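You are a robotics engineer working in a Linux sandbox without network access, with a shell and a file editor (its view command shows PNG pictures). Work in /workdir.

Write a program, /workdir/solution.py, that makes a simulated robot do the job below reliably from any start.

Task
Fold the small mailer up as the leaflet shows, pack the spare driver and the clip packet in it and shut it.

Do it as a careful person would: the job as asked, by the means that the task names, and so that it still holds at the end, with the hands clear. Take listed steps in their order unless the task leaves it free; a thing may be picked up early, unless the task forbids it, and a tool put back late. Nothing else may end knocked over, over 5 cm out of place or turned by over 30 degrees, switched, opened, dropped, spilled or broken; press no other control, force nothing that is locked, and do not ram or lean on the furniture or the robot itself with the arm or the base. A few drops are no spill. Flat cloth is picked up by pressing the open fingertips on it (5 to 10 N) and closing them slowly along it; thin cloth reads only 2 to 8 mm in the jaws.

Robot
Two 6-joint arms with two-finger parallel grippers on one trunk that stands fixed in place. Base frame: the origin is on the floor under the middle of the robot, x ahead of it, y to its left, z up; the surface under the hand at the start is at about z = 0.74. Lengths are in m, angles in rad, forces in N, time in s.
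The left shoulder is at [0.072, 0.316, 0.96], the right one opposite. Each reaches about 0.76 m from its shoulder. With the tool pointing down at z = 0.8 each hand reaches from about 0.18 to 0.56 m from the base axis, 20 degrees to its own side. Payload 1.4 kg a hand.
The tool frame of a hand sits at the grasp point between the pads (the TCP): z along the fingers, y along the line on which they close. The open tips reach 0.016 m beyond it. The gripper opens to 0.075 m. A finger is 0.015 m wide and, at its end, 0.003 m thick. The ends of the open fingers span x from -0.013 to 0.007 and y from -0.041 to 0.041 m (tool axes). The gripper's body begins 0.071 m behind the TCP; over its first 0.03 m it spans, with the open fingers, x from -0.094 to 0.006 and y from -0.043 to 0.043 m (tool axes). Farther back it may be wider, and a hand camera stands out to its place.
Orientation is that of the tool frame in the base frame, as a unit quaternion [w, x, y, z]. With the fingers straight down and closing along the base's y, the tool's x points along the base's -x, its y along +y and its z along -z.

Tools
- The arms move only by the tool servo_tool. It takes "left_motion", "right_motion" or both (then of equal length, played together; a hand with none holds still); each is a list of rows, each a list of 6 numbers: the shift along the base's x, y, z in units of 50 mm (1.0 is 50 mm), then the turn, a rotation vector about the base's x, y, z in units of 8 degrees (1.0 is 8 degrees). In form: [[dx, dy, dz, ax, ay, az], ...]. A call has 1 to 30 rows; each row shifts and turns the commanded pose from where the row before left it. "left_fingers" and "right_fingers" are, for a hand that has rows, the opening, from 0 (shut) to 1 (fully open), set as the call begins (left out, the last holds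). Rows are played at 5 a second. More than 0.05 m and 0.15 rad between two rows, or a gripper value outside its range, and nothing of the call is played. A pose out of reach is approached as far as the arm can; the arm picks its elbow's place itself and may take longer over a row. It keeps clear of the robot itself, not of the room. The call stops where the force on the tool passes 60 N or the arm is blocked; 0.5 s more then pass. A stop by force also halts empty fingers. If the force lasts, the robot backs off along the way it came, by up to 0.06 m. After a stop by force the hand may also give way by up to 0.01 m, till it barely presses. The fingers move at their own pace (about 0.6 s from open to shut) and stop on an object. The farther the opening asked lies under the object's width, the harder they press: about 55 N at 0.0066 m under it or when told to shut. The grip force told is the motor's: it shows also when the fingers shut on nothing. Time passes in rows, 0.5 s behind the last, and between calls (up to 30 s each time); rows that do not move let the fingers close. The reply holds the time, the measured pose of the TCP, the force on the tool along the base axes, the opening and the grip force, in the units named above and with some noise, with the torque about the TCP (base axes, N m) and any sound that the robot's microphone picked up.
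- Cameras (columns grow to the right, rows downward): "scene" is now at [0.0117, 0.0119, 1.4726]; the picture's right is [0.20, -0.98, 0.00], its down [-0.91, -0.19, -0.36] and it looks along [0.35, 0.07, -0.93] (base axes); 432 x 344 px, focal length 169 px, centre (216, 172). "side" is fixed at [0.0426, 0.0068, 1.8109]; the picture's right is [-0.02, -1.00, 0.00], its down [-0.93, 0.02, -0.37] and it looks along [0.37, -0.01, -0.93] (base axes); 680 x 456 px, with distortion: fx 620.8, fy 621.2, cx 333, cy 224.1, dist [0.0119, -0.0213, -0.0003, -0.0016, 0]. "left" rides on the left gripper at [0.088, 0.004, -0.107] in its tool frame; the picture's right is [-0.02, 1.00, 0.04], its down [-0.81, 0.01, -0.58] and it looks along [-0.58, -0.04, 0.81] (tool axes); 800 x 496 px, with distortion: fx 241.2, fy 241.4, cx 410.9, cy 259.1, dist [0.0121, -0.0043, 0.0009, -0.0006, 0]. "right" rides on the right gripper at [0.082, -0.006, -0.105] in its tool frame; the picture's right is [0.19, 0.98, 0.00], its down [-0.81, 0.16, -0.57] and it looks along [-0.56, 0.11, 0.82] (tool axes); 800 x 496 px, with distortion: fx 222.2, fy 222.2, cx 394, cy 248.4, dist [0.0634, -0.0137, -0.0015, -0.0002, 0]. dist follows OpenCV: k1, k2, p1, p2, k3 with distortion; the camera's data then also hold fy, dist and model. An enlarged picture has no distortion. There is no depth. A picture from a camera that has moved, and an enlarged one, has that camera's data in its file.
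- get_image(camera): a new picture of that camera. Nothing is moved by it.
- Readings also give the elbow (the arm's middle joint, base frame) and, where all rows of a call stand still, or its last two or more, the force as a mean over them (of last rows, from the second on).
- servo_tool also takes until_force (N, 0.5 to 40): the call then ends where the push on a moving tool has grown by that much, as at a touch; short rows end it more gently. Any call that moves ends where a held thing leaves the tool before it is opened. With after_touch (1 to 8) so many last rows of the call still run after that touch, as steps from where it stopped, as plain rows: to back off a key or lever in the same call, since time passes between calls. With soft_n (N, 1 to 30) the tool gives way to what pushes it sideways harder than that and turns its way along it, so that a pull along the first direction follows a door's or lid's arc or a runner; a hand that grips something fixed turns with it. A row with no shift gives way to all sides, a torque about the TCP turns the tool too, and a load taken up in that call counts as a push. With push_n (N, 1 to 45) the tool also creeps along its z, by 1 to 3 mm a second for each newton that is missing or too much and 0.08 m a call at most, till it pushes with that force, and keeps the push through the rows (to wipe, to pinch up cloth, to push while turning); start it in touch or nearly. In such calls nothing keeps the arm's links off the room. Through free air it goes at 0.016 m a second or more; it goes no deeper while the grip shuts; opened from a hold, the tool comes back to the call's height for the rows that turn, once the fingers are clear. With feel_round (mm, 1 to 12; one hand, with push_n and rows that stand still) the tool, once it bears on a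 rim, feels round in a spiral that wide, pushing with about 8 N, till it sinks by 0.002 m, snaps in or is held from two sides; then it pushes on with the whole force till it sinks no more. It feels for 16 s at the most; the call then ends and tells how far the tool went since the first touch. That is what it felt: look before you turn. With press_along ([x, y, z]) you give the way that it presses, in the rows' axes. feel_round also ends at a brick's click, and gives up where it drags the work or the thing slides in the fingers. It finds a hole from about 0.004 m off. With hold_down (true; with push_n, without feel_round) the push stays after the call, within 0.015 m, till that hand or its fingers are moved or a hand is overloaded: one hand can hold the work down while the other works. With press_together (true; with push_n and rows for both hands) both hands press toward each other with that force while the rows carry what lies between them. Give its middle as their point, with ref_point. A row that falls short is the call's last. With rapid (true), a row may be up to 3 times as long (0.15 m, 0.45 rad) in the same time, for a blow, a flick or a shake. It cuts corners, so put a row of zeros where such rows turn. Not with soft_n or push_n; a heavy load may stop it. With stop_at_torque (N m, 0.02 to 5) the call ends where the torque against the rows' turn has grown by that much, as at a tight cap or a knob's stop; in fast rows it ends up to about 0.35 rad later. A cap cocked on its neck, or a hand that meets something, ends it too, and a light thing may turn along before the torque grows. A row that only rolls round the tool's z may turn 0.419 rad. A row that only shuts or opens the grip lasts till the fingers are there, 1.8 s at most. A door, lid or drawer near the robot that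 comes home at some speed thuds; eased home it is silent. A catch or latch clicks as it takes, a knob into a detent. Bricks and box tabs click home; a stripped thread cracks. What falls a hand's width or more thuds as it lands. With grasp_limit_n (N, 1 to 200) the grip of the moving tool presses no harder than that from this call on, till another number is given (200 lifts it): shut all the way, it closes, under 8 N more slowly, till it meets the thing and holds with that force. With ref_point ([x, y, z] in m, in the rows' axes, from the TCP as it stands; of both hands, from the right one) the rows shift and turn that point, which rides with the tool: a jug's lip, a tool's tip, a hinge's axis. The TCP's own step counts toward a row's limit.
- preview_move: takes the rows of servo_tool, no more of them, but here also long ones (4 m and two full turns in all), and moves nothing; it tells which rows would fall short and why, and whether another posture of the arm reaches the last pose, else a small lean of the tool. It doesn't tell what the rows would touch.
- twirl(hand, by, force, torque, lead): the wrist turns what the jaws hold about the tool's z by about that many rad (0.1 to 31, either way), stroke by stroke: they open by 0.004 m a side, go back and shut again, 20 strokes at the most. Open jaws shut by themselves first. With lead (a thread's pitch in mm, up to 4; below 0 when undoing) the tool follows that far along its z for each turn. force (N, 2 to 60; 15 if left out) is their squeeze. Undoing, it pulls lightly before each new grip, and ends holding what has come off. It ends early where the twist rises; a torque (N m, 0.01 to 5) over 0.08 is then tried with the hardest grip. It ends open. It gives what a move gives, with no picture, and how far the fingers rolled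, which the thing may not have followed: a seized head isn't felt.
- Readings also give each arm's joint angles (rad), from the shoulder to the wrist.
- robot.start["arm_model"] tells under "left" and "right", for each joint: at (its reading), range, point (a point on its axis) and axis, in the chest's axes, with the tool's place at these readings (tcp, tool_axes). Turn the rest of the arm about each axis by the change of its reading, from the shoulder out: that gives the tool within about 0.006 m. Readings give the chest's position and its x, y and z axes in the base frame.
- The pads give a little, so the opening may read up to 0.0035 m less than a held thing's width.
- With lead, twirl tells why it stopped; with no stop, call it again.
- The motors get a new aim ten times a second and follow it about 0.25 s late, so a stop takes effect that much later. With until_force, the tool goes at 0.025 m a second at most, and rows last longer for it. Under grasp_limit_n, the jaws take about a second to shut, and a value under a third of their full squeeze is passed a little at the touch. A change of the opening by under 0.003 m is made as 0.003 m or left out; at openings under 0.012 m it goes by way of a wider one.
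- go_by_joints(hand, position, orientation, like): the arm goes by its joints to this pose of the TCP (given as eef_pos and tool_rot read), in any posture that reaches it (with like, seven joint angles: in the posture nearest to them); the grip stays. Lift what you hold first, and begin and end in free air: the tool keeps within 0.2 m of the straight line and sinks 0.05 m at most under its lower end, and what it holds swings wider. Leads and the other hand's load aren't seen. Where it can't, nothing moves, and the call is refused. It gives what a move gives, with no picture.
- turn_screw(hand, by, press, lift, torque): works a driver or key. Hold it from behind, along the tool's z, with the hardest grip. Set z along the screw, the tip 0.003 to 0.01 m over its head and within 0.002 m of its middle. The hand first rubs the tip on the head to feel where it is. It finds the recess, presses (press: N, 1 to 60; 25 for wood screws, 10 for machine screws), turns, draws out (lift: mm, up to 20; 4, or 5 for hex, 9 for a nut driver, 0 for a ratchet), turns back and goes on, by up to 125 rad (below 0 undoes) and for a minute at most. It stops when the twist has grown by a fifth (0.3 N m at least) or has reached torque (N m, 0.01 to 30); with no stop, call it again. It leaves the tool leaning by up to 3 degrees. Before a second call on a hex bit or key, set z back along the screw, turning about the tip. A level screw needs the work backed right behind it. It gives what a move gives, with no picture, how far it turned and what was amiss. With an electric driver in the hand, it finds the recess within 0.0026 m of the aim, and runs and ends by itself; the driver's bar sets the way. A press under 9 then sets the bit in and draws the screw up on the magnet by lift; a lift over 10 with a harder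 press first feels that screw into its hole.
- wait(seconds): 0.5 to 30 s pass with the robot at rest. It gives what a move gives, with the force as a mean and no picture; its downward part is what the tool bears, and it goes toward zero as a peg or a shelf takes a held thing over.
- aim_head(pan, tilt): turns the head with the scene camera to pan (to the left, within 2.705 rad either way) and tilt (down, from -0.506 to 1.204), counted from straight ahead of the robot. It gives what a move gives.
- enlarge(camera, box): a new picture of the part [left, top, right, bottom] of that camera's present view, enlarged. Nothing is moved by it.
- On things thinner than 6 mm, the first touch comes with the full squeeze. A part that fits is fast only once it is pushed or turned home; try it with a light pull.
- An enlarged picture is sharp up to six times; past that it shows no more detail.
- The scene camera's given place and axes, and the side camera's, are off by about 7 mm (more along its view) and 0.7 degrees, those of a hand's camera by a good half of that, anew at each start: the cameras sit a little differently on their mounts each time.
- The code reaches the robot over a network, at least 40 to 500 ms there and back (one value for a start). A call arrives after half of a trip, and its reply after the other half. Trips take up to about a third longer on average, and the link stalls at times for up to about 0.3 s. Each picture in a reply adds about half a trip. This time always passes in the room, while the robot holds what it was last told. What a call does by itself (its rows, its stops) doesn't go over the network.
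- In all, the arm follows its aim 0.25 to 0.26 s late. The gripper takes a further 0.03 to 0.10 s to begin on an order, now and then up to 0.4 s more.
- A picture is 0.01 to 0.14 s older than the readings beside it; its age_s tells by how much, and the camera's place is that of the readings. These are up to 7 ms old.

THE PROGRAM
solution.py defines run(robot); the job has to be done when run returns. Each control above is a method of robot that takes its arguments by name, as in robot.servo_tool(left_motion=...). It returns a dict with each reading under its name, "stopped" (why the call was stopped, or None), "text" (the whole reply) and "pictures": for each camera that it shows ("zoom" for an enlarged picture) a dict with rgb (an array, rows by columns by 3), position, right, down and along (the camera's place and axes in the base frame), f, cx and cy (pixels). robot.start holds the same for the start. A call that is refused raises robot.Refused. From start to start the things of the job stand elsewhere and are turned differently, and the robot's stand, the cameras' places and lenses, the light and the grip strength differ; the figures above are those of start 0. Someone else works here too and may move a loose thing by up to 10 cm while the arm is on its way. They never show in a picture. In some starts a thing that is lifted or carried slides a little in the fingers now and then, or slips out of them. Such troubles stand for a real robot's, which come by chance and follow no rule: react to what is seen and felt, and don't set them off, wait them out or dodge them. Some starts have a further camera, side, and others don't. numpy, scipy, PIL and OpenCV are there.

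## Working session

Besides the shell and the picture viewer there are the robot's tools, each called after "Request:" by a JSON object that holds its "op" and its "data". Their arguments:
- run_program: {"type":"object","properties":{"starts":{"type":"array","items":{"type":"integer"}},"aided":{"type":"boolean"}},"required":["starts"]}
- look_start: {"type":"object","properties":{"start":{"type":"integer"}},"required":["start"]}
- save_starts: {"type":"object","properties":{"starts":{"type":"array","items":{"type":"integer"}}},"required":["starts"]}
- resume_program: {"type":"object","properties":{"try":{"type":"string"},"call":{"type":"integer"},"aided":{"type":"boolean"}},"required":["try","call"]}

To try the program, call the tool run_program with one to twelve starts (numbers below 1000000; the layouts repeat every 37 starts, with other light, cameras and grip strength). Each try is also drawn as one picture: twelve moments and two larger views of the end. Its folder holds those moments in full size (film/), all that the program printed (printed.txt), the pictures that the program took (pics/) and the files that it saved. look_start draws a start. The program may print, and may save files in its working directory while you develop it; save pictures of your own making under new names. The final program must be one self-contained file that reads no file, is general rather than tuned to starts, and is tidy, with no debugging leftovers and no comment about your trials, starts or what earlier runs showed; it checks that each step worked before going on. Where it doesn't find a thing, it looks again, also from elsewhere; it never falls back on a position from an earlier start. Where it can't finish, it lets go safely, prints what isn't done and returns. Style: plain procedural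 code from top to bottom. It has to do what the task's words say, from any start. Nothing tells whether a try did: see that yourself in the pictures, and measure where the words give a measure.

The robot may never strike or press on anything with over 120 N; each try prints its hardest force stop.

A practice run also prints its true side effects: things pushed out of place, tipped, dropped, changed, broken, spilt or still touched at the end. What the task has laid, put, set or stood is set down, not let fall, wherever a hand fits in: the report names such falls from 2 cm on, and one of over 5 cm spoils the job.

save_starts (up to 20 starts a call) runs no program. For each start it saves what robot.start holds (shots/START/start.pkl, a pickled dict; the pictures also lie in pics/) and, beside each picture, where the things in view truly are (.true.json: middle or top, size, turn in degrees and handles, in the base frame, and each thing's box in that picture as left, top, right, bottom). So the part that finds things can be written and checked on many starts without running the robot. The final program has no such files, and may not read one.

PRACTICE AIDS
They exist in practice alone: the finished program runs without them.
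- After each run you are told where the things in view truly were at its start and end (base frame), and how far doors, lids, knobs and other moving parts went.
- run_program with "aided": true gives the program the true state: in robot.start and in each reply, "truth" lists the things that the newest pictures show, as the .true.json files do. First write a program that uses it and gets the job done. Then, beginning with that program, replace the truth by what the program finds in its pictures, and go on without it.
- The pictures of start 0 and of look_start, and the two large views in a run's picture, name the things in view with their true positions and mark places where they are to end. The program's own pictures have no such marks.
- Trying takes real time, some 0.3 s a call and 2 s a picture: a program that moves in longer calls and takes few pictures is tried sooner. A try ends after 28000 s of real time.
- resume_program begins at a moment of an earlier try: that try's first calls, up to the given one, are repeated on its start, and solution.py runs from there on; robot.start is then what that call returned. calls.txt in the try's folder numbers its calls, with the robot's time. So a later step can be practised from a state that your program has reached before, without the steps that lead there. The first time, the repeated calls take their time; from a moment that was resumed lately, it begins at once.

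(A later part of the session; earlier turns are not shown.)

```bash
cd /workdir && cat src/b_model.py src/c_see.py
```

```text
# ---------------------------------------------------------------- the mailer

def mailer_panels():
    """For each panel of the flat blank: its parent, a point on its crease, the direction away from the
    crease, and its corners."""
    halves = {
        'floor': (None, (0, 0), (0, 0), [(88.3, -51.5), (88.3, 51.5)]),
        'front': ('floor', (0, -51.5), (0, -1), [(84.8, -109.4), (84.8, -51)]),
        'back': ('floor', (0, 51.5), (0, 1), [(84.8, 51), (84.8, 109.4)]),
        'lid': ('back', (0, 109.4), (0, 1), [(77, 109), (77, 209)]),
        'tuck': ('lid', (0, 209), (0, 1), [(72.4, 208.5), (72.4, 242), (66, 254), (53, 260.7)])}
    sided = {
        'front ear': ('front', 84.8, [(84.3, -54.8), (132, -54.8), (132, -91), (106.8, -105.8), (84.3, -107.2)]),
        'back ear': ('back', 84.8, [(84.3, 54.8), (132, 54.8), (132, 91), (106.8, 105.8), (84.3, 107.2)]),
        'outer': ('floor', 88.3, [(87.8, -52.9), (146.4, -52.9), (146.4, 52.9), (87.8, 52.9)]),
        'top': ('outer', 146.4, [(145.4, -48.7), (154, -48.5), (154, 48.5), (145.4, 48.7)]),
        'inner': ('top', 153, [(152.5, -48.5), (208.7, -45.6), (208.7, 45.6), (152.5, 48.5)]),
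        'wing': ('lid', 77, [(76.5, 112.3), (92.6, 116.7), (110, 131.5), (125.9, 154.4), (125.9, 184.7), (76.5, 202.6)])}
    panels = {name: (parent, point, way, np.array(half + [(-x, y) for x, y in half[::-1]]))
              for name, (parent, point, way, half) in halves.items()}
    for (side, s), (name, (parent, x, corners)) in product(SIDE.items(), sided.items()):
        parent = parent if parent in halves else f'{side} {parent}'
        panels[f'{side} {name}'] = (parent, (-s * x, 0), (-s, 0), np.array(corners) * [-s, 1])
    return panels


PANELS = mailer_panels()
CARD = 1.5  # half of the card's thickness
HALF_OUTLINE = [
    (0, -98.3), (5.5, -99.8), (9.6, -103.9), (11.1, -109.4), (84.8, -109.4), (85, -107.2), (106.8, -105.8),
    (132.1, -91.2), (132.1, -58.8), (128, -54.8), (84.8, -54.8), (84.8, -51.5), (88.2, -51.5), (94, -52.9),
    (146.3, -52.9), (146.3, -48.7), (208.7, -45.6), (208.7, -10.2), (211.9, -7.8), (211.9, 7.8), (208.7, 10.2),
    (208.7, 45.6), (146.3, 48.7), (146.3, 52.9), (94, 52.9), (88.2, 51.5), (84.8, 51.5), (84.8, 54.8), (128, 54.8),
    (132.1, 58.8), (132.1, 91.2), (106.8, 105.8), (85, 107.2), (84.8, 109.4), (77, 109.4), (77, 112.3),
    (85.5, 113.6), (92.6, 116.7), (101.4, 122.8), (110, 131.5), (120, 144.6), (125.9, 154.4), (125.9, 184.7),
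    (77, 202.6), (77, 209), (72.4, 209), (72.4, 238.5), (71, 246.5), (66.2, 254), (58.7, 259.1), (50.7, 260.7)]
OUTLINE = np.array([(x, y, CARD) for x, y in HALF_OUTLINE] + [(-x, y, CARD) for x, y in HALF_OUTLINE[:0:-1]])
MIDDLE = np.array([0, 50, 0])  # of the flat blank


def panel_pose(name, folds):
    """Takes a point of a panel from its place in the flat blank to its place in the folded mailer."""
    parent, (x, y), (dx, dy), _ = PANELS[name]
    if parent is None:
        return np.eye(4)
    angle = folds.get(name, 0)
    return panel_pose(parent, folds) @ frame([x, y, 0], angle * dy, -angle * dx) @ pose([-x, -y, 0])


def on_panel(name, folds, point):
    """A point of a panel when so folded, and the direction in which a push folds it further."""
    T = panel_pose(name, folds)
    return apply(T, point), T[:3, 2]


def own(name):
    """The name of such a panel on the side that is being worked on."""
    return f'{who(L)} {name}'


# ---------------------------------------------------------------- cameras

GRID = 4  # mm per cell of a map of the table
AREA = (100, 900, -700, 700)  # what such a map covers: x from and to, y from and to
HEAD_SPREAD = np.array([7, 7, 12, .012, .012, .012])


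def given_pose(picture):
    u, _, vt = np.linalg.svd(np.c_[picture['right'], picture['down'], picture['along']])
    return pose(1000 * np.array(picture['position']), u @ vt)


def view_of(camera, picture):
    """A picture together with the transform from the base frame to its camera's frame."""
    if camera == 'scene':
        T = given_pose(picture) @ twist(S['head'])
    else:
        T = hand_pose(camera) @ inv(reading(camera)) @ given_pose(picture) @ twist(S['cal'][camera][16:])
    return dict(picture, camera=camera, rgb=picture['rgb'].astype(np.float32), base=inv(T))


def photo(camera):
    return view_of(camera, call('get_image', camera=camera)['pictures'][camera])


def pixels(view, Q):
    """Where points given in the camera's frame show in its picture."""
    z = np.maximum(Q[..., 2], 1)
    x, y = Q[..., 0] / z, Q[..., 1] / z
    if view.get('dist') is not None:
        k1, k2, p1, p2, k3 = view['dist']
        r = np.minimum(x * x + y * y, 4.5)
        g = 1 + r * (k1 + r * (k2 + r * k3))
        x, y = x * g + 2 * p1 * x * y + p2 * (r + 2 * x * x), y * g + p1 * (r + 2 * y * y) + 2 * p2 * x * y
    return np.stack([view['cx'] - .5 + view['f'] * x, view['cy'] - .5 + view.get('fy', view['f']) * y], -1)


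def close_up(points, border):
    """An enlarged picture from the scene camera that shows these points with a border round them."""
    scene = S['scene']
    Q = apply(scene['base'], points)
    uv = pixels(scene, Q)
    size = np.array(scene['rgb'].shape[1::-1])
    share = np.max((np.ptp(uv, axis=0) + 2 * border * scene['f'] / Q[:, 2].mean()) / size)
    half = np.clip(share, 1 / 6, .99) * size / 2
    middle = np.clip((uv.min(0) + uv.max(0)) / 2, half, size - half)
    box = np.r_[middle - half, middle + half].round().astype(int).tolist()
    return view_of('scene', call('enlarge', camera='scene', box=box)['pictures']['zoom'])


def sample(image, uv):
    return map_coordinates(image, [uv[..., 1], uv[..., 0]], order=1, mode='nearest')


def blur(image, sigma):
    return cv2.GaussianBlur(image.astype(np.float32), (0, 0), sigma)


def morph(mask, operation, size):
    return cv2.morphologyEx(mask.astype(np.uint8), operation, np.ones((size, size), np.uint8))


def map_points(area=AREA, cell=GRID, height=0):
    """A grid of points on a level plane at a height over the table: rows along x, columns along y."""
    x, y = np.meshgrid(np.arange(*area[:2], cell), np.arange(*area[2:], cell), indexing='ij')
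    return np.dstack([x, y, np.full(x.shape, S['table'] + height)])


def colours_at(view, points):
    """The colours that a picture shows at a grid of points; black where they are out of view."""
    uv = pixels(view, apply(view['base'], points)).astype(np.float32)
    return cv2.remap(view['rgb'], np.clip(uv, -9, 9999), None, cv2.INTER_LINEAR)


def footprint(box):
    """The cells of the table's map that the flat blank covers when it lies at box."""
    cells = (apply(box, OUTLINE)[:, 1::-1] - [AREA[2], AREA[0]]) / GRID
    shape = (AREA[1] - AREA[0]) // GRID, (AREA[3] - AREA[2]) // GRID
    return cv2.fillPoly(np.zeros(shape, np.uint8), [np.round(cells).astype(np.int32)], 1)


# ---------------------------------------------------------------- the flat blank and the table

def search_blank(view, yaws):
    """Where the blank's brown shape fits a picture best, and how well, up to 1."""
    top = colours_at(view, map_points()) + 4
    warmth = np.log(top[..., 0] / top[..., 2])
    seen = top.min(2) > 4
    cool = np.percentile(warmth[50:150, 75:275][seen[50:150, 75:275]], 25)
    warmth = np.where(seen, np.clip(warmth - cool, .15, .6), .25).astype(np.float32)
    best = 0, None
    for yaw in yaws:
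        box = frame([AREA[0] + 240, AREA[2] + 240, S['table']], rz=yaw) @ pose(-MIDDLE)
        inside = footprint(box)[:120, :120].astype(np.float32)
        ring = morph(inside, cv2.MORPH_DILATE, 11) - inside
        score = cv2.matchTemplate(warmth, inside / inside.sum() - ring / ring.sum(), cv2.TM_CCORR) / .45
        if score.max() > best[0]:
            i, j = np.unravel_index(score.argmax(), score.shape)
            best = score.max(), pose([i * GRID, j * GRID, 0]) @ box
    return best


def outline_samples():
    """Points along the blank's outline and its two slots, with the outward directions there."""
    slots = [np.array([(x - 2.35, -10.9, CARD), (x - 2.35, 10.9, CARD), (x + 2.35, 10.9, CARD), (x + 2.35, -10.9, CARD)])
             for x in (-81.6, 81.6)]
    points, normals = [], []
    for loop in [OUTLINE] + slots:
        for a, b in zip(loop, np.roll(loop, -1, 0)):
            n = int(norm(b - a) / 4)
            if norm(b - a) >= 5 and abs(a[0] + b[0]) < 420:
                points += [a + (b - a) * (k + .5) / n for k in range(n)]
                normals += [np.cross(b - a, [0, 0, 1]) / norm(b - a)] * n
    return np.array(points), np.array(normals)


def find_edges(view, M, warmth, hidden, reach):
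    """Outline points, the pixels within reach of them where the brown ends, and the normals there."""
    points, normals = outline_samples()
    Q = apply(M, points)
    uv = pixels(view, Q)
    along = pixels(view, apply(M, points + .1 * np.cross([0, 0, 1], normals))) - uv
    across = along[:, ::-1] * [1, -1] / (norm(along, axis=1)[:, None] + 1e-12)
    scale = np.sum(across * (pixels(view, apply(M, points + normals)) - uv), 1)
    across *= np.sign(scale)[:, None]
    offsets = np.arange(-reach, reach + .01, .5)
    lines = uv[:, None] + offsets[:, None] * across[:, None]
    drop = sample(warmth, lines - across[:, None]) - sample(warmth, lines + across[:, None])
    k = np.clip(drop.argmax(1), 1, len(offsets) - 2)
    before, peak, after = (drop[np.arange(len(k)), k + d] for d in (-1, 0, 1))
    fine = np.clip((before - after) / np.minimum(before - 2 * peak + after, -1e-6) / 4, -.5, .5)
    found = uv + (offsets[k] + fine)[:, None] * across
    narrow = (abs(points[:, 0]) < 131) & (abs(points[:, 1]) < 56)
    good = ((uv > 4) & (uv < np.array(warmth.shape[::-1]) - 5)).all(1) & (norm(Q[:, :2], axis=1) < 1.9 * Q[:, 2])
    good &= (~narrow | (abs(scale) > 1.5) & (reach < 6)) & (peak > 9) & (sample(hidden, found) < .1)
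    return points[good], found[good], across[good]


def fit_blank(view, box):
    """Fit the blank's outline to a picture. Gives its pose in the camera's frame and a weight matrix for
    errors of that pose, or None if the outline isn't there."""
    warmth, light = blur(view['rgb'][..., 0] - view['rgb'][..., 2], .8), blur(view['rgb'].mean(2), 1)
    dark = light < .55 * np.median(light[warmth > .7 * np.percentile(warmth, 97)])
    hidden = morph(morph(dark, cv2.MORPH_OPEN, 7), cv2.MORPH_DILATE, 9).astype(np.float32)
    M = view['base'] @ box
    units = np.array([10, 10, 10, .01, .01, .01])

    def misses(x):
        return np.sum((pixels(view, apply(twist(x * units) @ M, points)) - found) * across, 1)

    for reach in (30, 20, 12, 6, 3, 2.5):
        points, found, across = find_edges(view, M, warmth, hidden, reach)
        if len(points) < 50:
            return None
        damping = np.repeat([reach / 3, .1], 3)
        fit = least_squares(lambda x: np.r_[misses(x), damping * x], np.zeros(6), loss='cauchy',
                            f_scale=max(.4, reach / 6))
        M = twist(fit.x * units) @ M
    left_over = misses(np.zeros(6))
    if np.median(abs(left_over)) > .45:
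        return None
    J = np.array([(misses(d * 1e-3) - left_over) / 1e-3 for d in np.eye(6)]).T / units
    covariance = inv(J.T @ J + 1e-6 * np.eye(6)) + np.diag([.2] * 3 + [.0008] * 3) ** 2
    return M, np.linalg.cholesky(inv(covariance)).T


def learn_colours(view, box):
    """Note how the table and the card look to this camera."""
    top, inside = colours_at(view, map_points()), footprint(box)
    ring = morph(inside, cv2.MORPH_DILATE, 21) > morph(inside, cv2.MORPH_DILATE, 7)
    core = morph(inside, cv2.MORPH_ERODE, 5) > 0
    S['colours'][view['camera']] = [np.median(top[part & (top.min(2) > 0)], 0) for part in (ring, core)]


def find_blank():
    """Find the flat blank with the scene camera. Returns the sighting, for the calibration."""
    for pan in (None, .3, -.3, 0):
        if pan is not None:
            stand_by(WIDE, 180)
            call('aim_head', pan=pan, tilt=1.0)
        S['scene'] = photo('scene')
        score, box = search_blank(S['scene'], range(0, 360, 4))
        if score < .25:
            continue
        view = close_up(apply(box, OUTLINE), 40)
        fit = fit_blank(view, box)
        if fit:
            seen = inv(view['base']) @ fit[0]
            eye, middle = inv(view['base'])[:3, 3], apply(seen, MIDDLE)
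            middle = eye + (middle - eye) * (S['table'] - eye[2]) / (middle[2] - eye[2])
            S['box'] = frame(middle, rz=bearing(seen[:, 0])) @ pose(-MIDDLE)
            learn_colours(view, S['box'])
            return {'camera': 'scene', 'mount': given_pose(view), 'fit': fit}
    raise RuntimeError('the flat mailer was not found')


def table_mask(top):
    """The cells of a map that have the table's colour."""
    ratio = np.log((blur(top, .7) + 4) / (S['colours']['scene'][0] + 4))
    return (np.ptp(ratio, axis=2) < .11) & (abs(ratio.mean(2)) < .35)


def find_table_edge():
    """The table's near edge, as a and b in x = a + b y."""
    top = colours_at(close_up(map_points((150, 460, -450, 460), 150).reshape(-1, 3), 0), map_points())
    table, light = table_mask(top).astype(np.float32), np.log(top.mean(2) + 4)
    a, b, y = np.meshgrid(np.arange(150, 480, 2.), np.arange(-.4, .4, .01), np.arange(-400, 401, 8), indexing='ij')
    uv = np.stack([y - AREA[2], a + b * y - AREA[0]], -1) / GRID
    step = np.clip(sample(light, uv + [0, 1]) - sample(light, uv - [0, 1]), 0, .3)
    score = (step * sample(table, uv + [0, 3]) * sample(table, uv + [0, 10])).sum(2)
    return a[..., 0].flat[score.argmax()], b[..., 0].flat[score.argmax()]


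def behind_edge(points):
    """How far points lie from the table's near edge."""
    a, b = S['edge']
    return (points[..., 0] - a - b * points[..., 1]) / np.hypot(1, b)


# ---------------------------------------------------------------- calibration

WIDE = (150, 580, 250)  # a place for the hands that leaves the whole table in view


def fingertip_marks(opening):
    return np.array([[5.5, s * (opening / 2 + 1), 15] for s in (-1, 1)])


def find_fingertips(view, mount, opening):
    """The pixels of both dark fingertips in a hand's picture, or None if their ground isn't plain."""
    light, tips = blur(view['rgb'].mean(2), .7), []
    for mark in fingertip_marks(opening):
        tip, shank = pixels(view, apply(inv(mount), [mark, mark - [5, -np.sign(mark[1]), 15]]))
        along = (tip - shank) / norm(tip - shank) * view['f'] / 250
        grid = (tip + np.arange(-30, 22, .25)[:, None, None] * along
                + np.arange(-24, 24, .25)[:, None] * [along[1], -along[0]])
        patch = sample(light, grid)
        finger, ground = np.percentile(patch[:60], 8), np.median(patch[130:])
        labels = cv2.connectedComponents((patch < (finger + ground) / 2).astype(np.uint8))[1]
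        if ground - finger < 20 or patch[170:].std() > 12 or not labels[0].any():
            return None
        i, j = np.nonzero(labels == np.bincount(labels[0][labels[0] > 0]).argmax())
        tips.append(grid[i.max(), j[i >= i.max() - 4]].mean(0))
    return np.array(tips)


def sight_blank(h, search):
    """What a hand's camera sees of the blank, as a list of one sighting or none."""
    view = photo(h)
    mount = inv(reading(h)) @ given_pose(view)
    tips = find_fingertips(view, mount, gap(h))
    if tips is not None:
        S['tips'][h].append({'pixels': tips, 'view': dict(view, rgb=None), 'mount': mount, 'gap': gap(h)})
    box = search_blank(view, bearing(S['box'][:, 0]) + np.arange(-12, 13, 3))[1] if search else S['box']
    fit = None if box is None else fit_blank(view, box)
    if not fit:
        return []
    if search:
        learn_colours(dict(view, base=fit[0] @ inv(S['box'])), S['box'])
    return [{'camera': h, 'mount': mount, 'fit': fit, 'posture': posture(h, reading(h))}]


def calibrate(sightings):
    """Fit the errors of both arms and all cameras to these sightings of the blank and to earlier ones."""
    S['rounds'].append((S['box'], sightings))

    def unpack(x):
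        boxes = [pose([20 * u, 20 * v, 741 + 10 * x[50] - box[2, 3]]) @ box @ frame(rz=3 * w)
                 for (box, _), (u, v, w) in zip(S['rounds'], x[51:].reshape(-1, 3))]
        return {L: CAL_MEAN + x[:22] * CAL_SPREAD, R: CAL_MEAN + x[22:44] * CAL_SPREAD}, x[44:50] * HEAD_SPREAD, boxes

    def misses(x):
        cal, head, boxes = unpack(x)
        out = [x]
        for box, (_, seen) in zip(boxes, S['rounds']):
            for one in seen:
                h, (M, weight) = one['camera'], one['fit']
                if h == 'scene':
                    camera = one['mount'] @ twist(head)
                else:
                    camera = true_pose(h, *one['posture'], cal[h]) @ one['mount'] @ twist(cal[h][16:])
                D = inv(camera) @ box @ inv(M)
                miss = weight @ np.r_[D[:3, 3], D[2, 1], D[0, 2], D[1, 0]]
                out.append(miss / (1 + miss @ miss / tolerance ** 2) ** .25)
        for h, tips in S['tips'].items():
            for last in tips[-1:]:
                marks = apply(inv(last['mount'] @ twist(cal[h][16:])), fingertip_marks(last['gap']))
                out.append((pixels(last['view'], marks) - np.median([t['pixels'] for t in tips], 0)).ravel() / .4)
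        return np.concatenate(out)

    x = np.zeros(51 + 3 * len(S['rounds']))
    for tolerance in (1000, 4):
        x = least_squares(misses, x, max_nfev=5, method='trf', x_scale=10).x
    S['cal'], S['head'], boxes = unpack(x)
    S['box'], S['table'] = boxes[-1], boxes[-1][2, 3]
    S['scene'] = view_of('scene', S['scene'])


def calibrate_roughly():
    """Look at the blank from well above, wherever it lies."""
    stand_by()
    sightings = [find_blank()]
    middle = apply(S['box'], MIDDLE)
    for h, s in SIDE.items():
        sightings += sight_blank(h, True)
        y = np.clip(s * middle[1] + 60, 70, 260)
        facing = np.clip(bearing([300 - middle[0], y + 40 - s * middle[1]]) % 360, 110, 180)
        for x, z, turned, lean in ((370, 130, -35, 0), (370, 100, 35, 0), (400, 110, 0, 20)):
            way = at([x, s * y, S['table'] + z], s * (facing + turned), lean * cos(facing), s * lean * sin(facing))
            go({h: swing_to(h, way)}, still=1)
            trim(h)
            sightings += sight_blank(h, True)
        stand_by()
    calibrate(sightings)


def calibrate_closely():
    """Look at the blank in its working place, from postures like those of the work."""
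    sightings = [find_blank()]
    poses = [((-30, 60, 90), 150, 10, 0), ((-10, 70, 50), 150, 0, 70), ((20, 40, 60), 145, 45, 80),
             ((20, 50, 60), 100, 35, 0), ((30, 50, 60), 185, 35, 0), ((40, 40, 60), 125, 50, -80),
             ((-10, 70, 50), 150, 0, -70)]
    middle = apply(S['box'], MIDDLE)
    for h, s in SIDE.items():
        seen = sight_blank(h, True)
        for (x, y, z), side, lean, roll in poses:
            way = at(middle + [x, s * y, z], s * (side - roll), lean * cos(side), s * lean * sin(side))
            go({h: swing_to(h, way)}, still=1)
            trim(h)
            seen += sight_blank(h, False)
        stand_by()
        if len(seen) < 4:
            raise RuntimeError(f"the {h} hand's camera doesn't make out the mailer")
        sightings += seen
    calibrate(sightings)
```

```bash
cd /workdir && cat src/e_items.py src/g_main.py
```

```text
# ---------------------------------------------------------------- the driver and the packet

DRIVER, PACKET = 'spare driver', 'clip packet'
SIZES = {DRIVER: (76, 36, 18), PACKET: (70, 45, 16)}  # roughly, and without the driver's blue terminals
UPRIGHT_GRIPS = [at([0, 0, 6], camera) for camera in (0, 180)]


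def working_place(yaw):
    """Where the mailer is folded: lid to one side for the first two walls, then lid away from the robot."""
    a, b = S['edge']
    return frame([np.clip(a + 75 + 60 * abs(b), 410, 458), -70 * cos(yaw), S['table']], rz=yaw)


def tints(view, points):
    """The colours at these points, as logarithms of their ratios to the table's colour."""
    return np.log((colours_at(view, points) + 4) / (S['colours'][view['camera']][0] + 4))


def spot_item(name, view, area):
    """Look for an item in a part of a picture. Notes its pose and tells whether it was found."""
    height, cell = SIZES[name][2], 1.5
    top, foot = (tints(view, map_points(area, cell, z - CARD)) for z in (height, 3))
    if name == PACKET:
        mask = np.all([morph(t[..., 1] - t[..., 2] > .8, cv2.MORPH_CLOSE, 5) for t in (top, foot)], 0)
    else:
        light = np.clip(128 + 100 * top.mean(2), 90, 255).astype(np.uint8)
        mask = morph((light - 19. > cv2.medianBlur(light, 81)) & (np.ptp(top, axis=2) < .3), cv2.MORPH_CLOSE, 7)
    found = []
    for contour in cv2.findContours(morph(mask, cv2.MORPH_OPEN, 7), cv2.RETR_EXTERNAL, cv2.CHAIN_APPROX_NONE)[0]:
        middle, sides, yaw = cv2.minAreaRect((contour[:, 0, ::-1] * cell + [area[0], area[2]]).astype(np.float32))
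        item = frame([*middle, S['table']], rz=yaw + 90 * (sides[0] < sides[1]))
        misfit = abs(np.log((np.sort(sides)[::-1] + cell) / SIZES[name][:2])).max()
        ends = tints(view, apply(item, [[(s * (max(sides) / 2 + d), 0, 7) for d in range(1, 12)] for s in (-1, 1)]))
        if misfit < .35 and (name == PACKET or np.mean(ends[..., 2] - ends[..., 0] > .3) > .15):
            found.append((misfit, item))
    if found:
        S['items'][name] = min(found, key=lambda one: one[0])[1]
    return bool(found)


def around(item):
    x, y, _ = item[:3, 3]
    return x - 160, x + 160, y - 160, y + 160


def find_item(name):
    """Look for an item where it was last seen, then all over the table, then with the hands' cameras."""
    near = S['edge'][0]
    areas = [(near - 80, near + 440, y - 260, y + 260) for y in (-390, 390, 0)]
    areas = [around(S['items'][name])] + areas if name in S['items'] else areas
    stand_by(WIDE, 180)
    for area in areas:
        corners = [(x, y, S['table']) for x, y in product(area[:2], area[2:])]
        if spot_item(name, close_up(corners, 0), area):
            return
    for place in ((330, 340, 170), (330, 520, 220), (450, 250, 260)):
        stand_by(place)
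        if any(spot_item(name, photo(h), (near - 80, near + 440, -650, 650)) for h in SIDE):
            return
    raise RuntimeError(f'the {name} was not found')


def fits(h, way):
    """Whether a hand can take a pose and rise from it, with room to spare toward the robot's body."""
    parts = apply(way, [(85, 0, -115), (-70, 40, -85), (-70, -40, -85), (-44, 0, -166)])
    room = norm(np.maximum(abs(parts) - [150, 400, 850], 0), axis=1).min()
    return room > 55 and margin(h, way) > .08 and margin(h, raised(way, 70)) > .05


def handy_grip(item):
    """The hand and the upright grip with which an item is best taken for packing, or None."""
    h = L if item[1, 3] > 0 else R
    grip = max(UPRIGHT_GRIPS, key=lambda grip: margin(h, item @ grip))
    return (h, grip) if fits(h, item @ grip) else None


def take(h, name, grip):
    """Look at an item from just above, and close the jaws on it."""
    before = S['items'][name]
    go({h: swing_to(h, raised(before @ grip, 70))}, {h: 75}, grip=200, step=40, still=2)
    seen = spot_item(name, photo(h), around(before))
    change = inv(before) @ S['items'][name]
    if not seen or norm(change[:3, 3]) > 35 or abs(change[1, 0]) > .3:
        raise InterruptedError(f'the {name} has been moved')
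    way = S['items'][name] @ frame(rz=180 * (change[0, 0] < 0)) @ grip
    go({h: raised(way, 25)}, still=1)
    go({h: way}, step=10, still=1)
    go({h: way}, {h: 0}, grip=12, still=5)
    carry(h, raised(way, 30), 12)


def carry(h, path, step=25):
    go({h: path}, step=step)
    if gap(h) < 12:
        raise InterruptedError('the jaws are empty')


def put_down(h, way, above):
    """Lower the held item until it bears, open just enough and draw the fingers out."""
    carry(h, [drawn(way, 20), pressed(way, 1)], 10)
    go({h: way}, {h: gap(h) + 7}, grip=200, still=3)
    go({h: [drawn(way, 20), above]}, step=14)


def needed_room():
    """The cells of the table's map that the blank and the hands will sweep over."""
    points = map_points()
    needed = (abs(points[..., 1]) < 300) & (points[..., 0] < working_place(0)[0, 3] + 280)
    if not S['folds']['back']:
        shift = turning_place() - apply(S['box'], MIDDLE)
        needed |= np.any([footprint(pose(t * shift) @ S['box']) for t in np.linspace(0, 1, 12)], 0)
    return needed


def distance_from(cells):
    return GRID * cv2.distanceTransform(1 - cells.astype(np.uint8), cv2.DIST_L2, 5)


def is_parked(name):
    x, y, _ = S['items'][name][:3, 3]
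    room = sample(distance_from(needed_room()), np.array([[y - AREA[2], x - AREA[0]]]) / GRID)
    return room[0] > 50 and handy_grip(S['items'][name]) is not None


def parking_spots(name):
    """Poses in which an item would be out of the way and handy, the nearest first."""
    points = map_points()
    free = (distance_from(needed_room()) > 75) & (behind_edge(points) > 65) & (behind_edge(points) < 330)
    free &= distance_from(1 - morph(table_mask(colours_at(photo('scene'), points)), cv2.MORPH_CLOSE, 21)) > 60
    for other, item in S['items'].items():
        free &= (other == name) | (norm(points - item[:3, 3], axis=2) > 115)
    spots = sorted(points[::5, ::5][free[::5, ::5]], key=lambda p: norm(p - S['items'][name][:3, 3]))
    poses = (frame(p, rz=yaw) for p in spots if np.hypot(p[0] - 60, abs(p[1]) - 300) < 490 for yaw in range(0, 360, 30))
    return [T for T in poses if handy_grip(pose([12, 0, 0]) @ T) and handy_grip(pose([-12, 0, 0]) @ T)]


def park(name):
    """Move an item to where it is out of the way and handy."""
    item, spots = S['items'][name], parking_spots(name)
    options = product((0, -18, 18), (0, -20, 20), range(-50, 51, 10), (0, -7, 7, -14, 14))
    for along, skew, lean, tilt in sorted(options, key=lambda option: np.abs(option) @ [2, 2, 1, 4]):
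        for h, camera in product(SIDE, (0, 180)):
            grip = at([along, 0, 3 + 25 * sin(abs(tilt)) + 4 * sin(abs(lean))], camera + skew, lean, tilt)
            spot = next((T for T in spots if fits(h, T @ grip)), None) if fits(h, item @ grip) else None
            if spot is not None:
                take(h, name, grip)
                carry(h, swing_to(h, raised(spot @ grip, 30)))
                S['items'][name] = spot
                put_down(h, spot @ grip, raised(spot @ grip, 70))
                return
    raise RuntimeError(f'the {name} is out of reach')


def pack(name):
    """Lay an item in the box: the driver along the back wall, tilted to get past the lid, the packet before it."""
    h, grip = handy_grip(S['items'][name])
    S['flip'] = h == R
    take(h, name, grip)
    width = gap(h) + 1
    if name == DRIVER:
        way = frame([0, 47 - width, CARD], rx=25) @ at([0, width / 2, 7], 180)
    else:
        way = at([10, width / 2 - 36, 20], 180, -5, 0)
    over = at([0, -12, 100], 180, -5, -22)
    carry(h, swing_to(h, placed(pose([-230, -10, 0]) @ over)))
    carry(h, placed(over))
    S['items'][name] = S['box'] @ pose([0, way[1, 5], 0])
    put_down(h, placed(way), placed(over))
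    act(L, pose([-150, -10, 20]) @ over)


def is_packed(name):
    x, y, _ = apply(inv(S['box']), S['items'][name][:3, 3])
    return abs(x) < 66 and abs(y) < 42


# ---------------------------------------------------------------- bringing the blank to its place

DRAG_SPOTS = (45, -75), (165, 0), (35, 200), (80, 160), (50, 50)


def turning_place():
    return np.array([np.clip(S['edge'][0] + 130, 380, 480), 0, S['table']])


def drag(shift, turn):
    """Press a fingertip of each hand on the flat blank, as far apart as may be, and move it."""
    middle, paths = apply(S['box'], MIDDLE), {}
    poses = [frame(middle + t * shift, rz=t * turn) @ pose(-middle) @ S['box'] for t in np.linspace(0, 1, 7)]
    tracks = [np.array([apply(T, [s * x, y, 0]) for T in poses]) for (x, y), s in product(DRAG_SPOTS, (-1, 1))]
    for h, s in SIDE.items():
        for track, lean in product(sorted(tracks, key=lambda track: -s * track[3, 1])[:5], (15, 25, 35)):
            travel = np.gradient(track, axis=0)
            path = [at(p, 140 * s, -.77 * lean, .64 * lean * s, force=3 * v / (norm(v) + .1) - [0, 0, 5])
                    for p, v in zip(track, travel)]
            apart = h == L or L not in paths or paths[L][3][1, 5] - track[3, 1] > 150
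            if apart and behind_edge(track).min() > 25 and fits(h, path[0]) and fits(h, path[-1]):
                paths[h] = path
                break
    if not paths:
        raise RuntimeError('the flat mailer is out of reach')
    go({h: swing_to(h, raised(path[0], 50)) for h, path in paths.items()}, dict.fromkeys(paths, 0), step=40)
    go({h: [raised(path[0], 0), pressed(path[0], 5)] for h, path in paths.items()}, step=12)
    paths = {h: pose(hand_pose(h)[:3, 3] - path[0][:3, 3]) @ path for h, path in paths.items()}
    go(paths, step=10, still=1)
    ends = {h: pose(hand_pose(h)[:3, 3] - path[-1][:3, 3]) @ path[-1] for h, path in paths.items()}
    go({h: [pressed(end, 5), raised(end, 0), raised(end, 50)] for h, end in ends.items()}, step=15)


def drag_to(goal, yaw, tolerance):
    """Drag the blank's middle to the goal and turn it to yaw, if given. The fingers slip, so they overshoot."""
    gain = 1.2
    for _ in range(16):
        before = S['box']
        shift = (goal - apply(before, MIDDLE)) * [1, 1, 0]
        turn = 0 if yaw is None else bearing((inv(before) @ frame(rz=yaw))[:, 0])
        wanted = np.r_[shift, 2.5 * turn]
        if abs(wanted).max() < tolerance:
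            return
        share = min(gain, 120 / norm(wanted))
        perform(lambda: drag(share * shift, share * turn))
        find_blank()
        made = np.r_[apply(S['box'], MIDDLE) - apply(before, MIDDLE), 2.5 * bearing((inv(before) @ S['box'])[:, 0])]
        gain = (gain + 1 / np.clip(made @ wanted / (share * wanted @ wanted), .35, 1)) / 2
        tolerance += .5
    raise RuntimeError("the flat mailer doesn't follow the fingers")


# ---------------------------------------------------------------- the job

def perform(step):
    """Do a step, or let go if it is cut short, and bring the hands back to their sides."""
    for action in (step, stand_by, stand_by):
        try:
            action()
            if action is stand_by:
                return
        except (InterruptedError, S['robot'].Refused):
            let_go()
    raise RuntimeError("the hands can't be drawn back")


def work_through(failure, *stages):
    """Each stage is a step and a test of its result. Always do the step after the last result that shows."""
    tries = [0] * len(stages)
    while True:
        k = max([k + 1 for k, (_, done) in enumerate(stages) if done()], default=0)
        if k == len(stages):
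            return
        if tries[k] == 4:
            raise RuntimeError(failure)
        S['try'] = tries[k]
        tries[k] += 1
        perform(stages[k][0])
        look()


def folded(angle, *names):
    return lambda: all(S['folds'][name] >= angle for name in names)


def in_place():
    off = inv(working_place(-90)) @ S['box']
    return norm(off[:2, 3]) < 20 and abs(bearing(off[:, 0])) < 8


def side_started():
    return on_panel(own('inner'), S['folds'], [-208 * SIDE[who(L)], 0, 0])[0][2] > 7


def side_locked():
    outer, top, inner = (S['folds'][own(name)] for name in ('outer', 'top', 'inner'))
    return outer > 84 and top + inner > 170


def clear_table():
    for name in (DRIVER, PACKET):
        find_item(name)
    for name in (DRIVER, PACKET) * 6:
        if not is_parked(name):
            stand_by(WIDE, 180)
            perform(lambda: park(name))
            find_item(DRIVER)
            find_item(PACKET)
    if not (is_parked(DRIVER) and is_parked(PACKET)):
        raise RuntimeError('there is no room to fold the mailer')


def place_blank():
    yaw = 0 if S['box'][0, 0] > 0 else 180
    drag_to(turning_place(), None, 40)
    drag_to(turning_place(), yaw, 40)
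    drag_to(apply(working_place(yaw), MIDDLE), yaw, 8)


def fold_box():
    S['flip'] = S['box'][0, 0] < 0
    work_through("the back wall doesn't stay up", (start_tuck, folded(8, 'tuck')),
                 (start_back_wall, folded(18, 'back')), (fold_back_wall, folded(82, 'back')))
    work_through("the front wall doesn't stay up", (start_front_wall, folded(6, 'front')),
                 (fold_front_wall, folded(82, 'front')))
    work_through("the mailer can't be turned", (lambda: carry_mailer(working_place(-90)), in_place))
    for S['flip'] in (False, True):
        work_through("a side can't be lifted", (start_side, side_started))
    for S['flip'] in (False, True):
        work_through("the ears don't stay in", (fold_ears, folded(79, own('front ear'), own('back ear'))))
    for S['flip'] in (True, False):
        creased = folded(30, own('top'))
        work_through("a side wall doesn't lock", (start_side, side_started), (raise_side, folded(18, own('outer'))),
                     (crease_side, creased), (straighten_walls, lambda: creased() and folded(83, 'front', 'back')()),
                     (roll_side, side_locked))


def pack_box():
    for name in (DRIVER, PACKET):
        find_item(name)
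        for _ in range(6):
            if is_packed(name):
                break
            perform(lambda: pack(name) if handy_grip(S['items'][name]) else park(name))
            look()
            find_item(name)
        else:
            raise RuntimeError(f"the {name} can't be packed")


def shut_box():
    S['flip'] = False
    work_through("the tuck doesn't stay folded", (fold_tuck, folded(80, 'tuck')))
    work_through("the wings don't stay folded", (fold_wings, folded(88, 'left wing', 'right wing')))
    S['flip'] = False
    work_through("the lid doesn't stay shut", (shut_lid, folded(86, 'lid')))


def run(robot):
    S.update(robot=robot, reply=robot.start, clicks=0, flip=False, table=741, head=np.zeros(6), rounds=[],
             cal=dict.fromkeys(SIDE, CAL_MEAN), trims=dict.fromkeys(SIDE, 0), tips={L: [], R: []},
             colours={}, items={}, folds=dict.fromkeys(PANELS, 0), changed=[])
    S['cmd'] = {h: reading(h) for h in SIDE}
    left_to_do = 'folded, packed and shut'
    try:
        stand_by(WIDE, 180)
        call('aim_head', pan=0, tilt=1.0)
        find_blank()
        calibrate_roughly()
        stand_by(WIDE, 180)
        S['edge'] = find_table_edge()
        clear_table()
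        place_blank()
        calibrate_closely()
        fold_box()
        left_to_do = 'packed and shut'
        pack_box()
        left_to_do = 'shut'
        shut_box()
    except (RuntimeError, InterruptedError, robot.Refused) as trouble:
        let_go()
        print(f'The mailer is not {left_to_do}: {trouble}.')
```

```bash
cd /workdir && cat src/f_folds.py
```

```text
# ---------------------------------------------------------------- the front and back wall

def expect(angles):
    """Note the folds that a step should leave; the next look checks them."""
    S['folds'].update(angles)
    S['changed'] += list(angles)


def pry(role, crease, out, camera, span, angle, side_lean=0):
    """Start a flap that lies flat: one finger stands at its crease, the other grips its edge and tilts it up."""
    out = np.array(out)
    s = np.sign(out @ [sin(camera), -cos(camera)])

    def way(tilt, z, down=0, inward=0, slack=0):
        lean = (3 - tilt) * out + side_lean * np.array([cos(camera), sin(camera)])
        bears = crease + (.3 * span * out if tilt < 1 else 0 * out)
        return loaded(at([*crease, z], camera, *lean, -s * (span + slack) / 2), [*(-inward * out), -down], [*bears, z])

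    approach(role, way(0, 90), jaws=span + 11)
    act(role, way(0, 10))
    act(role, [way(0, 1), way(0, 1, 5)], step=6)
    act(role, way(0, 1, 5), jaws=span, still=1)
    act(role, [way(0, 1, 17), way(0, 1, 34)], step=15)
    act(role, way(0, 1, 34, 4), jaws=0, grip=12, still=3)
    for k in (2, 4, 6, 8):
        act(role, [way(angle * n / 8, 1, 34, 4) for n in (k - 1, k)], step=10)
    wait(2)
    act(role, way(angle, 1, 17), jaws=span + 12, grip=200)
    act(role, [way(angle, 1, slack=12), way(angle - 5, 25, slack=12), way(3, 80)], step=20)


def start_tuck():
    expect({'tuck': 21})
    pry(L, (-20, 205), (0, 1), 180, 55.7, 39, 8)


def start_back_wall():
    """Slide a finger under the raised tuck and the lid, and lift them until the back crease gives."""
    def fork(p, lean, force=(0, 0, 0)):
        return at(p, 180, 0, lean, 37.5, force)

    def under(angle, force):
        point, push = on_panel('back', {'back': angle}, [20, 178, -CARD])
        return fork(point, np.interp(angle, [15, 75], [69, 38]), push * force)

    expect({'back': 35, 'lid': 0, 'tuck': S['folds']['tuck']})
    floor = at([60, 10, 2], 180, 0, -40, -2)
    hold_down(R, floor, 18)
    approach(L, fork([20, 300, 60], 60), jaws=75)
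    act(L, fork([20, 272, 8], 69))
    act(L, [fork([20, 235, 3], 69), fork([20, 200, 4], 69, [0, -1, 0]), fork([20, 180, 6], 69, [0, -1.5, .5])], step=12)
    act(L, [under(a, 1.5) for a in np.arange(7.5, 76, 7.5)], step=15)
    wait(3)
    act(L, [under(a, 0) for a in (60, 45, 33)] + [fork([20, 244, 123], 60)], step=25)
    ease_off(R, floor, 18)


def overfold(role, way, s):
    """Push a wall on until it will spring back to upright, and give the crease time to set."""
    for force in range(6, 19, 2):
        _, y, z = fingertip(role)
        angle = bearing([s * y - 51.5, z]) + 1
        if angle > 145.5 + 2 * S['try']:
            break
        act(role, way(angle + 4, force), step=12, still=2)
    wait(5)
    act(role, [way(a, 0) for a in (145, 130, 110, 90, 70, 55)], step=20)


def fold_back_wall():
    def way(angle, force):
        radius = np.interp(angle, [40, 90, 130], [105, 60, 54])
        point, push = on_panel('back', {'back': angle}, [40, 51.5 + radius, -2.5])
        return at(point, 180, 0, np.interp(angle, [90, 145], [62, 45]), -2, push * force * 50 / radius)

    expect({'back': 90, 'left back ear': -28, 'right back ear': -28})
    front = at([55, -100, 2], 170, 0, -52, -2)
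    hold_down(R, front, 22)
    approach(L, at([40, 290, 70], 180, 0, 62), jaws=0)
    act(L, [at([40, 260, 60], 180, 0, 62), way(25, 0)])
    act(L, [way(a - 2, a / 30) for a in range(30, 141, 10)] + [way(140, 5)], step=15)
    overfold(L, way, 1)
    ease_off(R, front, 22)
    act(L, at([20, 200, 120], 180, 0, 40))


def start_front_wall():
    expect({'front': 13})
    pry(R, (40, -47), (0, -1), 180, 62.4, 34, 10)


def fold_front_wall():
    def way(angle, force):
        point, push = on_panel('front', {'front': angle}, [48, -96.5, -2.5])
        return at(point, 180, np.interp(angle, [60, 120], [0, 11]),
                  np.interp(angle, [15, 45, 120, 160], [-54, -62, -58, -43]), 2, push * force)

    expect({'front': 90, 'back': 80, 'left front ear': -28, 'right front ear': -28})
    approach(L, at([-190, 160, 140], 180, -10, 0), jaws=0)
    act(L, [at([-170, -10, 100], 180, -22, -5), at([-25, 3, 50], 180, -24, -7)])
    hold_down(L, at([-15, 15, 2], 180, -24, -7), 32, 25)
    approach(R, at([48, -190, 70], 180, 0, -50), jaws=0)
    act(R, [at([48, -130, 3], 180, 0, -54), at([48, -105, 1], 180, 0, -54)], step=15)
    act(R, [way(a, np.interp(a, [25, 40, 110, 140], [3, 4.6, 4.7, 5.5])) for a in np.linspace(16, 140, 14)], step=12)
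    overfold(R, way, -1)
    act(R, at([30, -150, 80], 180, 0, -50), step=20)
    upright = at([-15, 15, 2], 180, -24, 2)
    act(L, [pressed(upright, force) for force in (20, 12, 3)], step=15)
    act(L, [pressed(upright, -3), at([-25, 5, 30], 180, -24, -5)], step=12)
    act(L, [at([-170, -10, 100], 180, -22, -5), at([-190, 160, 140], 180, -10, 0)])


def carry_mailer(goal):
    """Take the mailer by its front wall and slide it to the goal."""
    way, start = at([-66, -53, 36], 180, -25, 0), S['box']
    approach(L, at([-190, 100, 140], 180, -10, 0), jaws=40)
    act(L, [at([-170, -40, 110], 180, -22, 0), raised(way, 50), way])
    act(L, way, jaws=0, grip=15, still=4)
    if gap(who(L)) > .8:
        change = inv(start) @ goal
        go({who(L): [start @ frame(t * change[:3, 3], rz=t * bearing(change[:, 0])) @ inv(start) @ placed(way)
                     for t in np.linspace(0, 1, 17)[1:]]}, still=1)
        S['box'] = goal
    act(L, way, jaws=40, grip=200, still=1)
    act(L, [raised(way, 60), at([-190, -60, 130], 190, -20, 0)])


# ---------------------------------------------------------------- the sides

EAR_ANGLES = (-40, 0, 45, 90, 135)
EAR_POSTURES = {  # the camera's bearing and the wrist's leans at those angles of the ear
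    'front': ((210, -5, -38), (200, -15, -38), (220, -35, -30), (255, -48, -18), (265, -55, -13)),
    'back': ((243, -52, 2), (243, -53, 7), (245, -55, 8), (270, -55, -22), (270, -55, -30))}
BESIDE = at([-190, -30, 120], 270, -20, -20)
FLOOR_HOLD = at([38, 0, 2], 345, 25, -20)


def start_side():
    expect({own('inner'): 18})
    pry(L, (-142, -22), (-1, 0), 270, 66.7, 38, 15)


def fold_ear(wall, s):
    ear = f'left {wall} ear'

    def way(angle, force):
        folds = {wall: np.interp(angle, [-50, 0, 90, 135], [82, 87, 87, 84]), ear: angle}
        point, push = on_panel(ear, folds, [-119.8, s * 62.5, -5])
        return at(point, *[np.interp(angle, EAR_ANGLES, v) for v in zip(*EAR_POSTURES[wall])], force=push * force)

    expect({own(wall + ' ear'): 87})
    entry = (210, -10, -30) if s < 0 else (260, -52, -5)
    act(L, [at([x, s * y, z], *entry) for x, y, z in ((-160, 90, 40), (-135, 102, 25), (-110, 98, 12))])
    act(L, [way(a, 1.5) for a in range(-30, 136, 15)], step=12)
    act(L, way(147 + 4 * s + 4 * S['try'], 2 + .3 * S['try']), step=12)
    wait(5)
    act(L, [way(a, 0) for a in (130, 110, 85, 65)] + [at([-160, 0, 40], 270, -50, -15)], step=20)


def fold_ears():
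    floor = at([25, 0, 2], 0, 25, -12)
    hold_down(R, floor, 18)
    approach(L, at([-170, -110, 110], 240, -25, -25), jaws=0)
    for wall, s in (('front', -1), ('back', 1)):
        if S['folds'][own(wall + ' ear')] < 81:
            fold_ear(wall, s)
    ease_off(R, floor, 18)


def raise_side():
    def way(x, z, lean, force=0):
        return at([x, -22, z], 270, -lean, 0, 2, np.array([.5, 0, .8]) * force)

    expect({own('outer'): 35, own('inner'): 20})
    hold_down(R, FLOOR_HOLD, 18)
    approach(L, way(-250, 50, 40), jaws=0)
    act(L, way(-230, 4, 54))
    act(L, way(-204, 1, 54), step=12)
    arc = (-198, 15, 56), (-187, 35, 60), (-172, 55, 62), (-152, 75, 62), (-125, 90, 62), (-95, 97, 55)
    act(L, [way(*point, 1) for point in arc], step=10)
    wait(4)
    act(L, [way(-125, 90, 55), way(-200, 55, 65)])
    ease_off(R, FLOOR_HOLD, 18)


def crease_side():
    """Pinch the side at the top of its outer wall and bend it there, so that it will roll at both creases."""
    def way(outer, slope, off=0):
        point, _ = on_panel('left outer', {'left outer': outer}, [-146.4, -15, 0])
        return frame(point, ry=slope - 90) @ at([0, 0, off], 270, 0, -28)

    outer = S['folds'][own('outer')]
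    slope = outer + S['folds'][own('top')] + S['folds'][own('inner')]
    expect({own('outer'): 32, own('top'): 45, own('inner'): 15})
    approach(L, way(outer, slope - 20, 90), jaws=36)
    act(L, way(outer, slope, 80))
    act(L, way(outer, slope), step=15)
    act(L, way(outer, slope), jaws=0, still=2)
    act(L, [way(33, 70), way(30, 85), way(24, 100), way(17, 113)], step=8)
    wait(6)
    act(L, [way(24, 100), way(32, 90)], step=8)
    act(L, way(32, 90), jaws=30, still=1)
    act(L, [way(32, 88, 80), BESIDE])


def straighten_walls():
    """Nudge the front and back wall upright, so that their ears lie low enough for the side to roll over."""
    def behind_wing(angle, x=-114, force=0):
        return at(on_panel('back', {'back': angle}, [x, 168, -7])[0], 270, -55, -15, force=[0, -force, 0])

    def before_front(x, y, force=0):
        return at([x, y, 45], 180, -25, -20, force=[0, force, 0])

    hold_down(R, FLOOR_HOLD, 18)
    if S['folds']['back'] < 85:
        expect({'back': 90})
        approach(L, at([-220, 0, 110], 270, -45, -15), jaws=0)
        act(L, [behind_wing(52, -170), behind_wing(52)])
        act(L, [behind_wing(70), behind_wing(93, force=1 + .5 * S['try'])], step=15)
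        act(L, [behind_wing(72), behind_wing(72, -220)])
    if S['folds']['front'] < 85:
        expect({'front': 88})
        approach(L, at([-220, -90, 100], 225, -25, -20), jaws=0)
        act(L, [before_front(-150, -100), before_front(-70, -100), before_front(-70, -75)])
        act(L, [before_front(-70, -58), before_front(-70, -55, 1.5 + S['try'])], step=8)
        act(L, [before_front(-70, -100), before_front(-150, -100)])
    ease_off(R, FLOOR_HOLD, 18)


def roll_side():
    """Stand the outer wall up with one finger while the other rolls the inner wall over the ears, then
    squeeze both walls together, rocking so that the tab rides over the floor."""
    def way(x, z, lean, span=44, force=(0, 0, 0)):
        outside = frame([x, -4, z], ry=-lean) @ at([0, 0, 0], 270, 0, -28, span / 2)
        return loaded(outside, force, apply(outside, [0, -span / 2, TIP]))

    expect({own('outer'): 90, own('top'): 81, own('inner'): 98})
    hold_down(R, FLOOR_HOLD, 18)
    approach(L, way(-200, 100, 40), jaws=44)
    act(L, [way(-175, 20, 66), way(-135, 12, 68), way(-124, 21, 66, force=(.5, 0, .5)),
            way(-110, 35, 60, force=(1, 0, 0))], step=12)
    act(L, [way(-89, 40, 50, force=(2, 0, 0)), way(-89, 40, 30, force=(2, 0, 0)),
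            way(-89, 38, 22, force=(1.5, 0, -2))], step=8)
    act(L, [way(-89, 30, 16, force=(1.5, 0, -2)), way(-89, 24, 12, force=(1.5, 0, -3)),
            way(-89.5, 7, 7, force=(1, 0, -3))], step=8)
    act(L, way(-89.5, 7, 1, 32, (.5, 0, -1)), jaws=32, still=1)
    act(L, way(-89.8, 9, -1, 26), jaws=0, grip=30, still=3)
    for lean in (9, 0, 8, 0, 7, 0):
        span = gap(who(L))
        if span < 9.3 and lean:
            break
        act(L, way(-89.8, 9, lean, max(span - 6, 9.6)), jaws=0, grip=30 if span > 15 else 50, turn_step=3, still=1)
    act(L, way(-89.8, 9, -2, 9.6, (2, 0, -10)), still=1)
    act(L, way(-90, 10, 6, 10), jaws=55, grip=200, still=2)
    act(L, pose([0, -20, 0]) @ way(-90, 90, 10, 10))
    ease_off(R, FLOOR_HOLD, 18)
    ridge = at([-84, -3, 62], 200, -10, -25)
    act(L, raised(ridge, 30), jaws=0)
    act(L, [raised(ridge, 6), ridge, pressed(ridge, 6), pressed(ridge, 14 + 4 * S['try'])], step=8, still=2)
    act(L, [pressed(ridge, 4), raised(ridge, 10), raised(ridge, 40)], step=15)


# ---------------------------------------------------------------- the lid

LID_GRIP = mirrored(at([-52, 51.5, 105], 0, -55, 0))
WING_PINCH = at([-47, 50, 105], 0, -55, 0)
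TUCK_ANGLES = (10, 45, 90, 135, 170)
TUCK_POSTURES = (290, -70, -20), (290, -55, -12), (280, -40, -20), (270, -30, -45), (260, -25, -55)


def grip_lid():
    """Pinch the upright lid from the side, and bring the mailer back to its place by it."""
    approach(R, at([210, 0, 170], 230, 40, -10), jaws=40)
    act(R, drawn(LID_GRIP, 120))
    act(R, LID_GRIP, step=20)
    act(R, LID_GRIP, jaws=0, still=2)
    S['box'] = working_place(-90)
    act(R, LID_GRIP, step=10, still=2)


def release_lid():
    act(R, LID_GRIP, jaws=40, still=1)
    act(R, drawn(LID_GRIP, 130))


def push_flap(path, **args):
    """Push a flap of the lid while the hand that holds the lid takes up the force."""
    act(L, path, other=[loaded(LID_GRIP, -way[:3, 4], way[:3, 5]) for way in path], **args)


def fold_tuck():
    def way(angle, force, off=4):
        point, push = on_panel('tuck', {'back': 90, 'tuck': angle}, [-20, 244, -off])
        return at(point, *[np.interp(angle, TUCK_ANGLES, v) for v in zip(*TUCK_POSTURES)], force=push * force)

    expect({'tuck': 93})
    above = at([-140, 0, 230], 280, -55, -20)
    grip_lid()
    approach(L, above, jaws=0)
    act(L, raised(way(5, 0, 12), 45))
    act(L, way(5, 0, 12), step=20)
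    push_flap([way(a, 4 + S['try']) for a in [*range(10, 171, 10), 175]], step=12)
    wait(5)
    push_flap([way(a, 0) for a in range(160, 59, -20)], step=20)
    act(L, above)
    release_lid()


def pinch_wing():
    """Sweep a wing round with one finger and pinch it flat against the lid."""
    def way(angle, force, jaws=75, off=4):
        point, push = on_panel('left wing', {'back': 90, 'left wing': angle}, [-107, 156.5, -off])
        return at(point, 0, -55, 0, jaws / 2 + 1.5, push * force)

    approach(L, drawn(way(0, 0, off=15), 70), jaws=75)
    act(L, way(0, 0, off=15), step=20)
    push_flap([way(a, 3.5) for a in range(10, 151, 10)], step=12)
    for jaws in (60, 45, 30, 15):
        push_flap([way(150 + (75 - jaws) / 4, 3.5, jaws)], jaws=jaws)
    act(L, pose([0, -1.5, 0]) @ WING_PINCH, jaws=0, other=LID_GRIP, still=2)
    wait(4)


def with_lid(way, angle):
    """A waypoint on the upright lid, carried along as the lid swings to an angle."""
    return panel_pose('lid', {'back': 90, 'lid': angle}) @ inv(panel_pose('lid', {'back': 90})) @ way


def fold_wings():
    """Fold both wings, and while both hands pinch them, bend the lid's own crease."""
    expect({'lid': 24, 'left wing': 103, 'right wing': 103})
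    S['flip'] = False
    grip_lid()
    pinch_wing()
    release_lid()
    S['flip'] = True
    pinch_wing()
    act_both([pressed(with_lid(WING_PINCH, a), 3) for a in range(9, 55, 9)], step=12)
    wait(5)
    act_both([with_lid(WING_PINCH, a) for a in (45, 35, 24)], step=12)
    clear = with_lid(pose([0, -28, 0]) @ WING_PINCH, 24)
    act_both(clear, jaws=75, step=10, still=1)
    act_both(drawn(clear, 90), step=12)


def shut_lid():
    """Set the fingers astride the fold of lid and tuck, steer the tuck in behind the front wall and press."""
    def way(angle, jaws, force=0, tilt=None):
        point, _ = on_panel('lid', {'back': 90, 'lid': angle}, [0, 180, -CARD])
        tilt = np.interp(angle, [25, 60], [2, 24]) if tilt is None else tilt
        astride = frame(point, rx=tilt) @ at([0, 0, 0], 180, -15, 0, jaws / 2)
        return loaded(astride, [0, 0, -force], apply(astride, [0, 0, TIP]))

    start = S['folds']['lid'] + S['folds']['back'] - 90
    expect({'lid': 91, 'tuck': 94})
    approach(L, at([-140, -10, 180], 200, -30, -5), jaws=44)
    act(L, raised(way(start, 44), 40))
    act(L, way(start, 44, .5), step=15)
    act(L, [way(a, 44, 1.3) for a in np.linspace(start, max(start, 50), 4)[1:]], step=10, still=1)
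    act(L, way(52, 34, 2.5), jaws=34, still=1)
    act(L, [way(a, 34, 3) for a in (58, 64, 72)], step=6, still=1)
    for force in (4, 5, 6, 8):
        if fingertip(L)[2] < way(72, 34)[2, 5] + 2:
            break
        act(L, way(72, 34, force), still=1)
    for jaws, tilt in ((39, 14), (50, 5), (75, 5)):
        act(L, way(74, jaws, 2.5, tilt), jaws=jaws)
    act(L, [way(a, 75, force, 5) for a, force in ((80, 3), (90, 3), (91, 8), (91, 14))], step=8, still=2)
    wait(5)
    act(L, [way(90, 75, 4, 5), way(88, 75, 0, 5), raised(way(88, 75, 0, 5), 100)], step=12)
```

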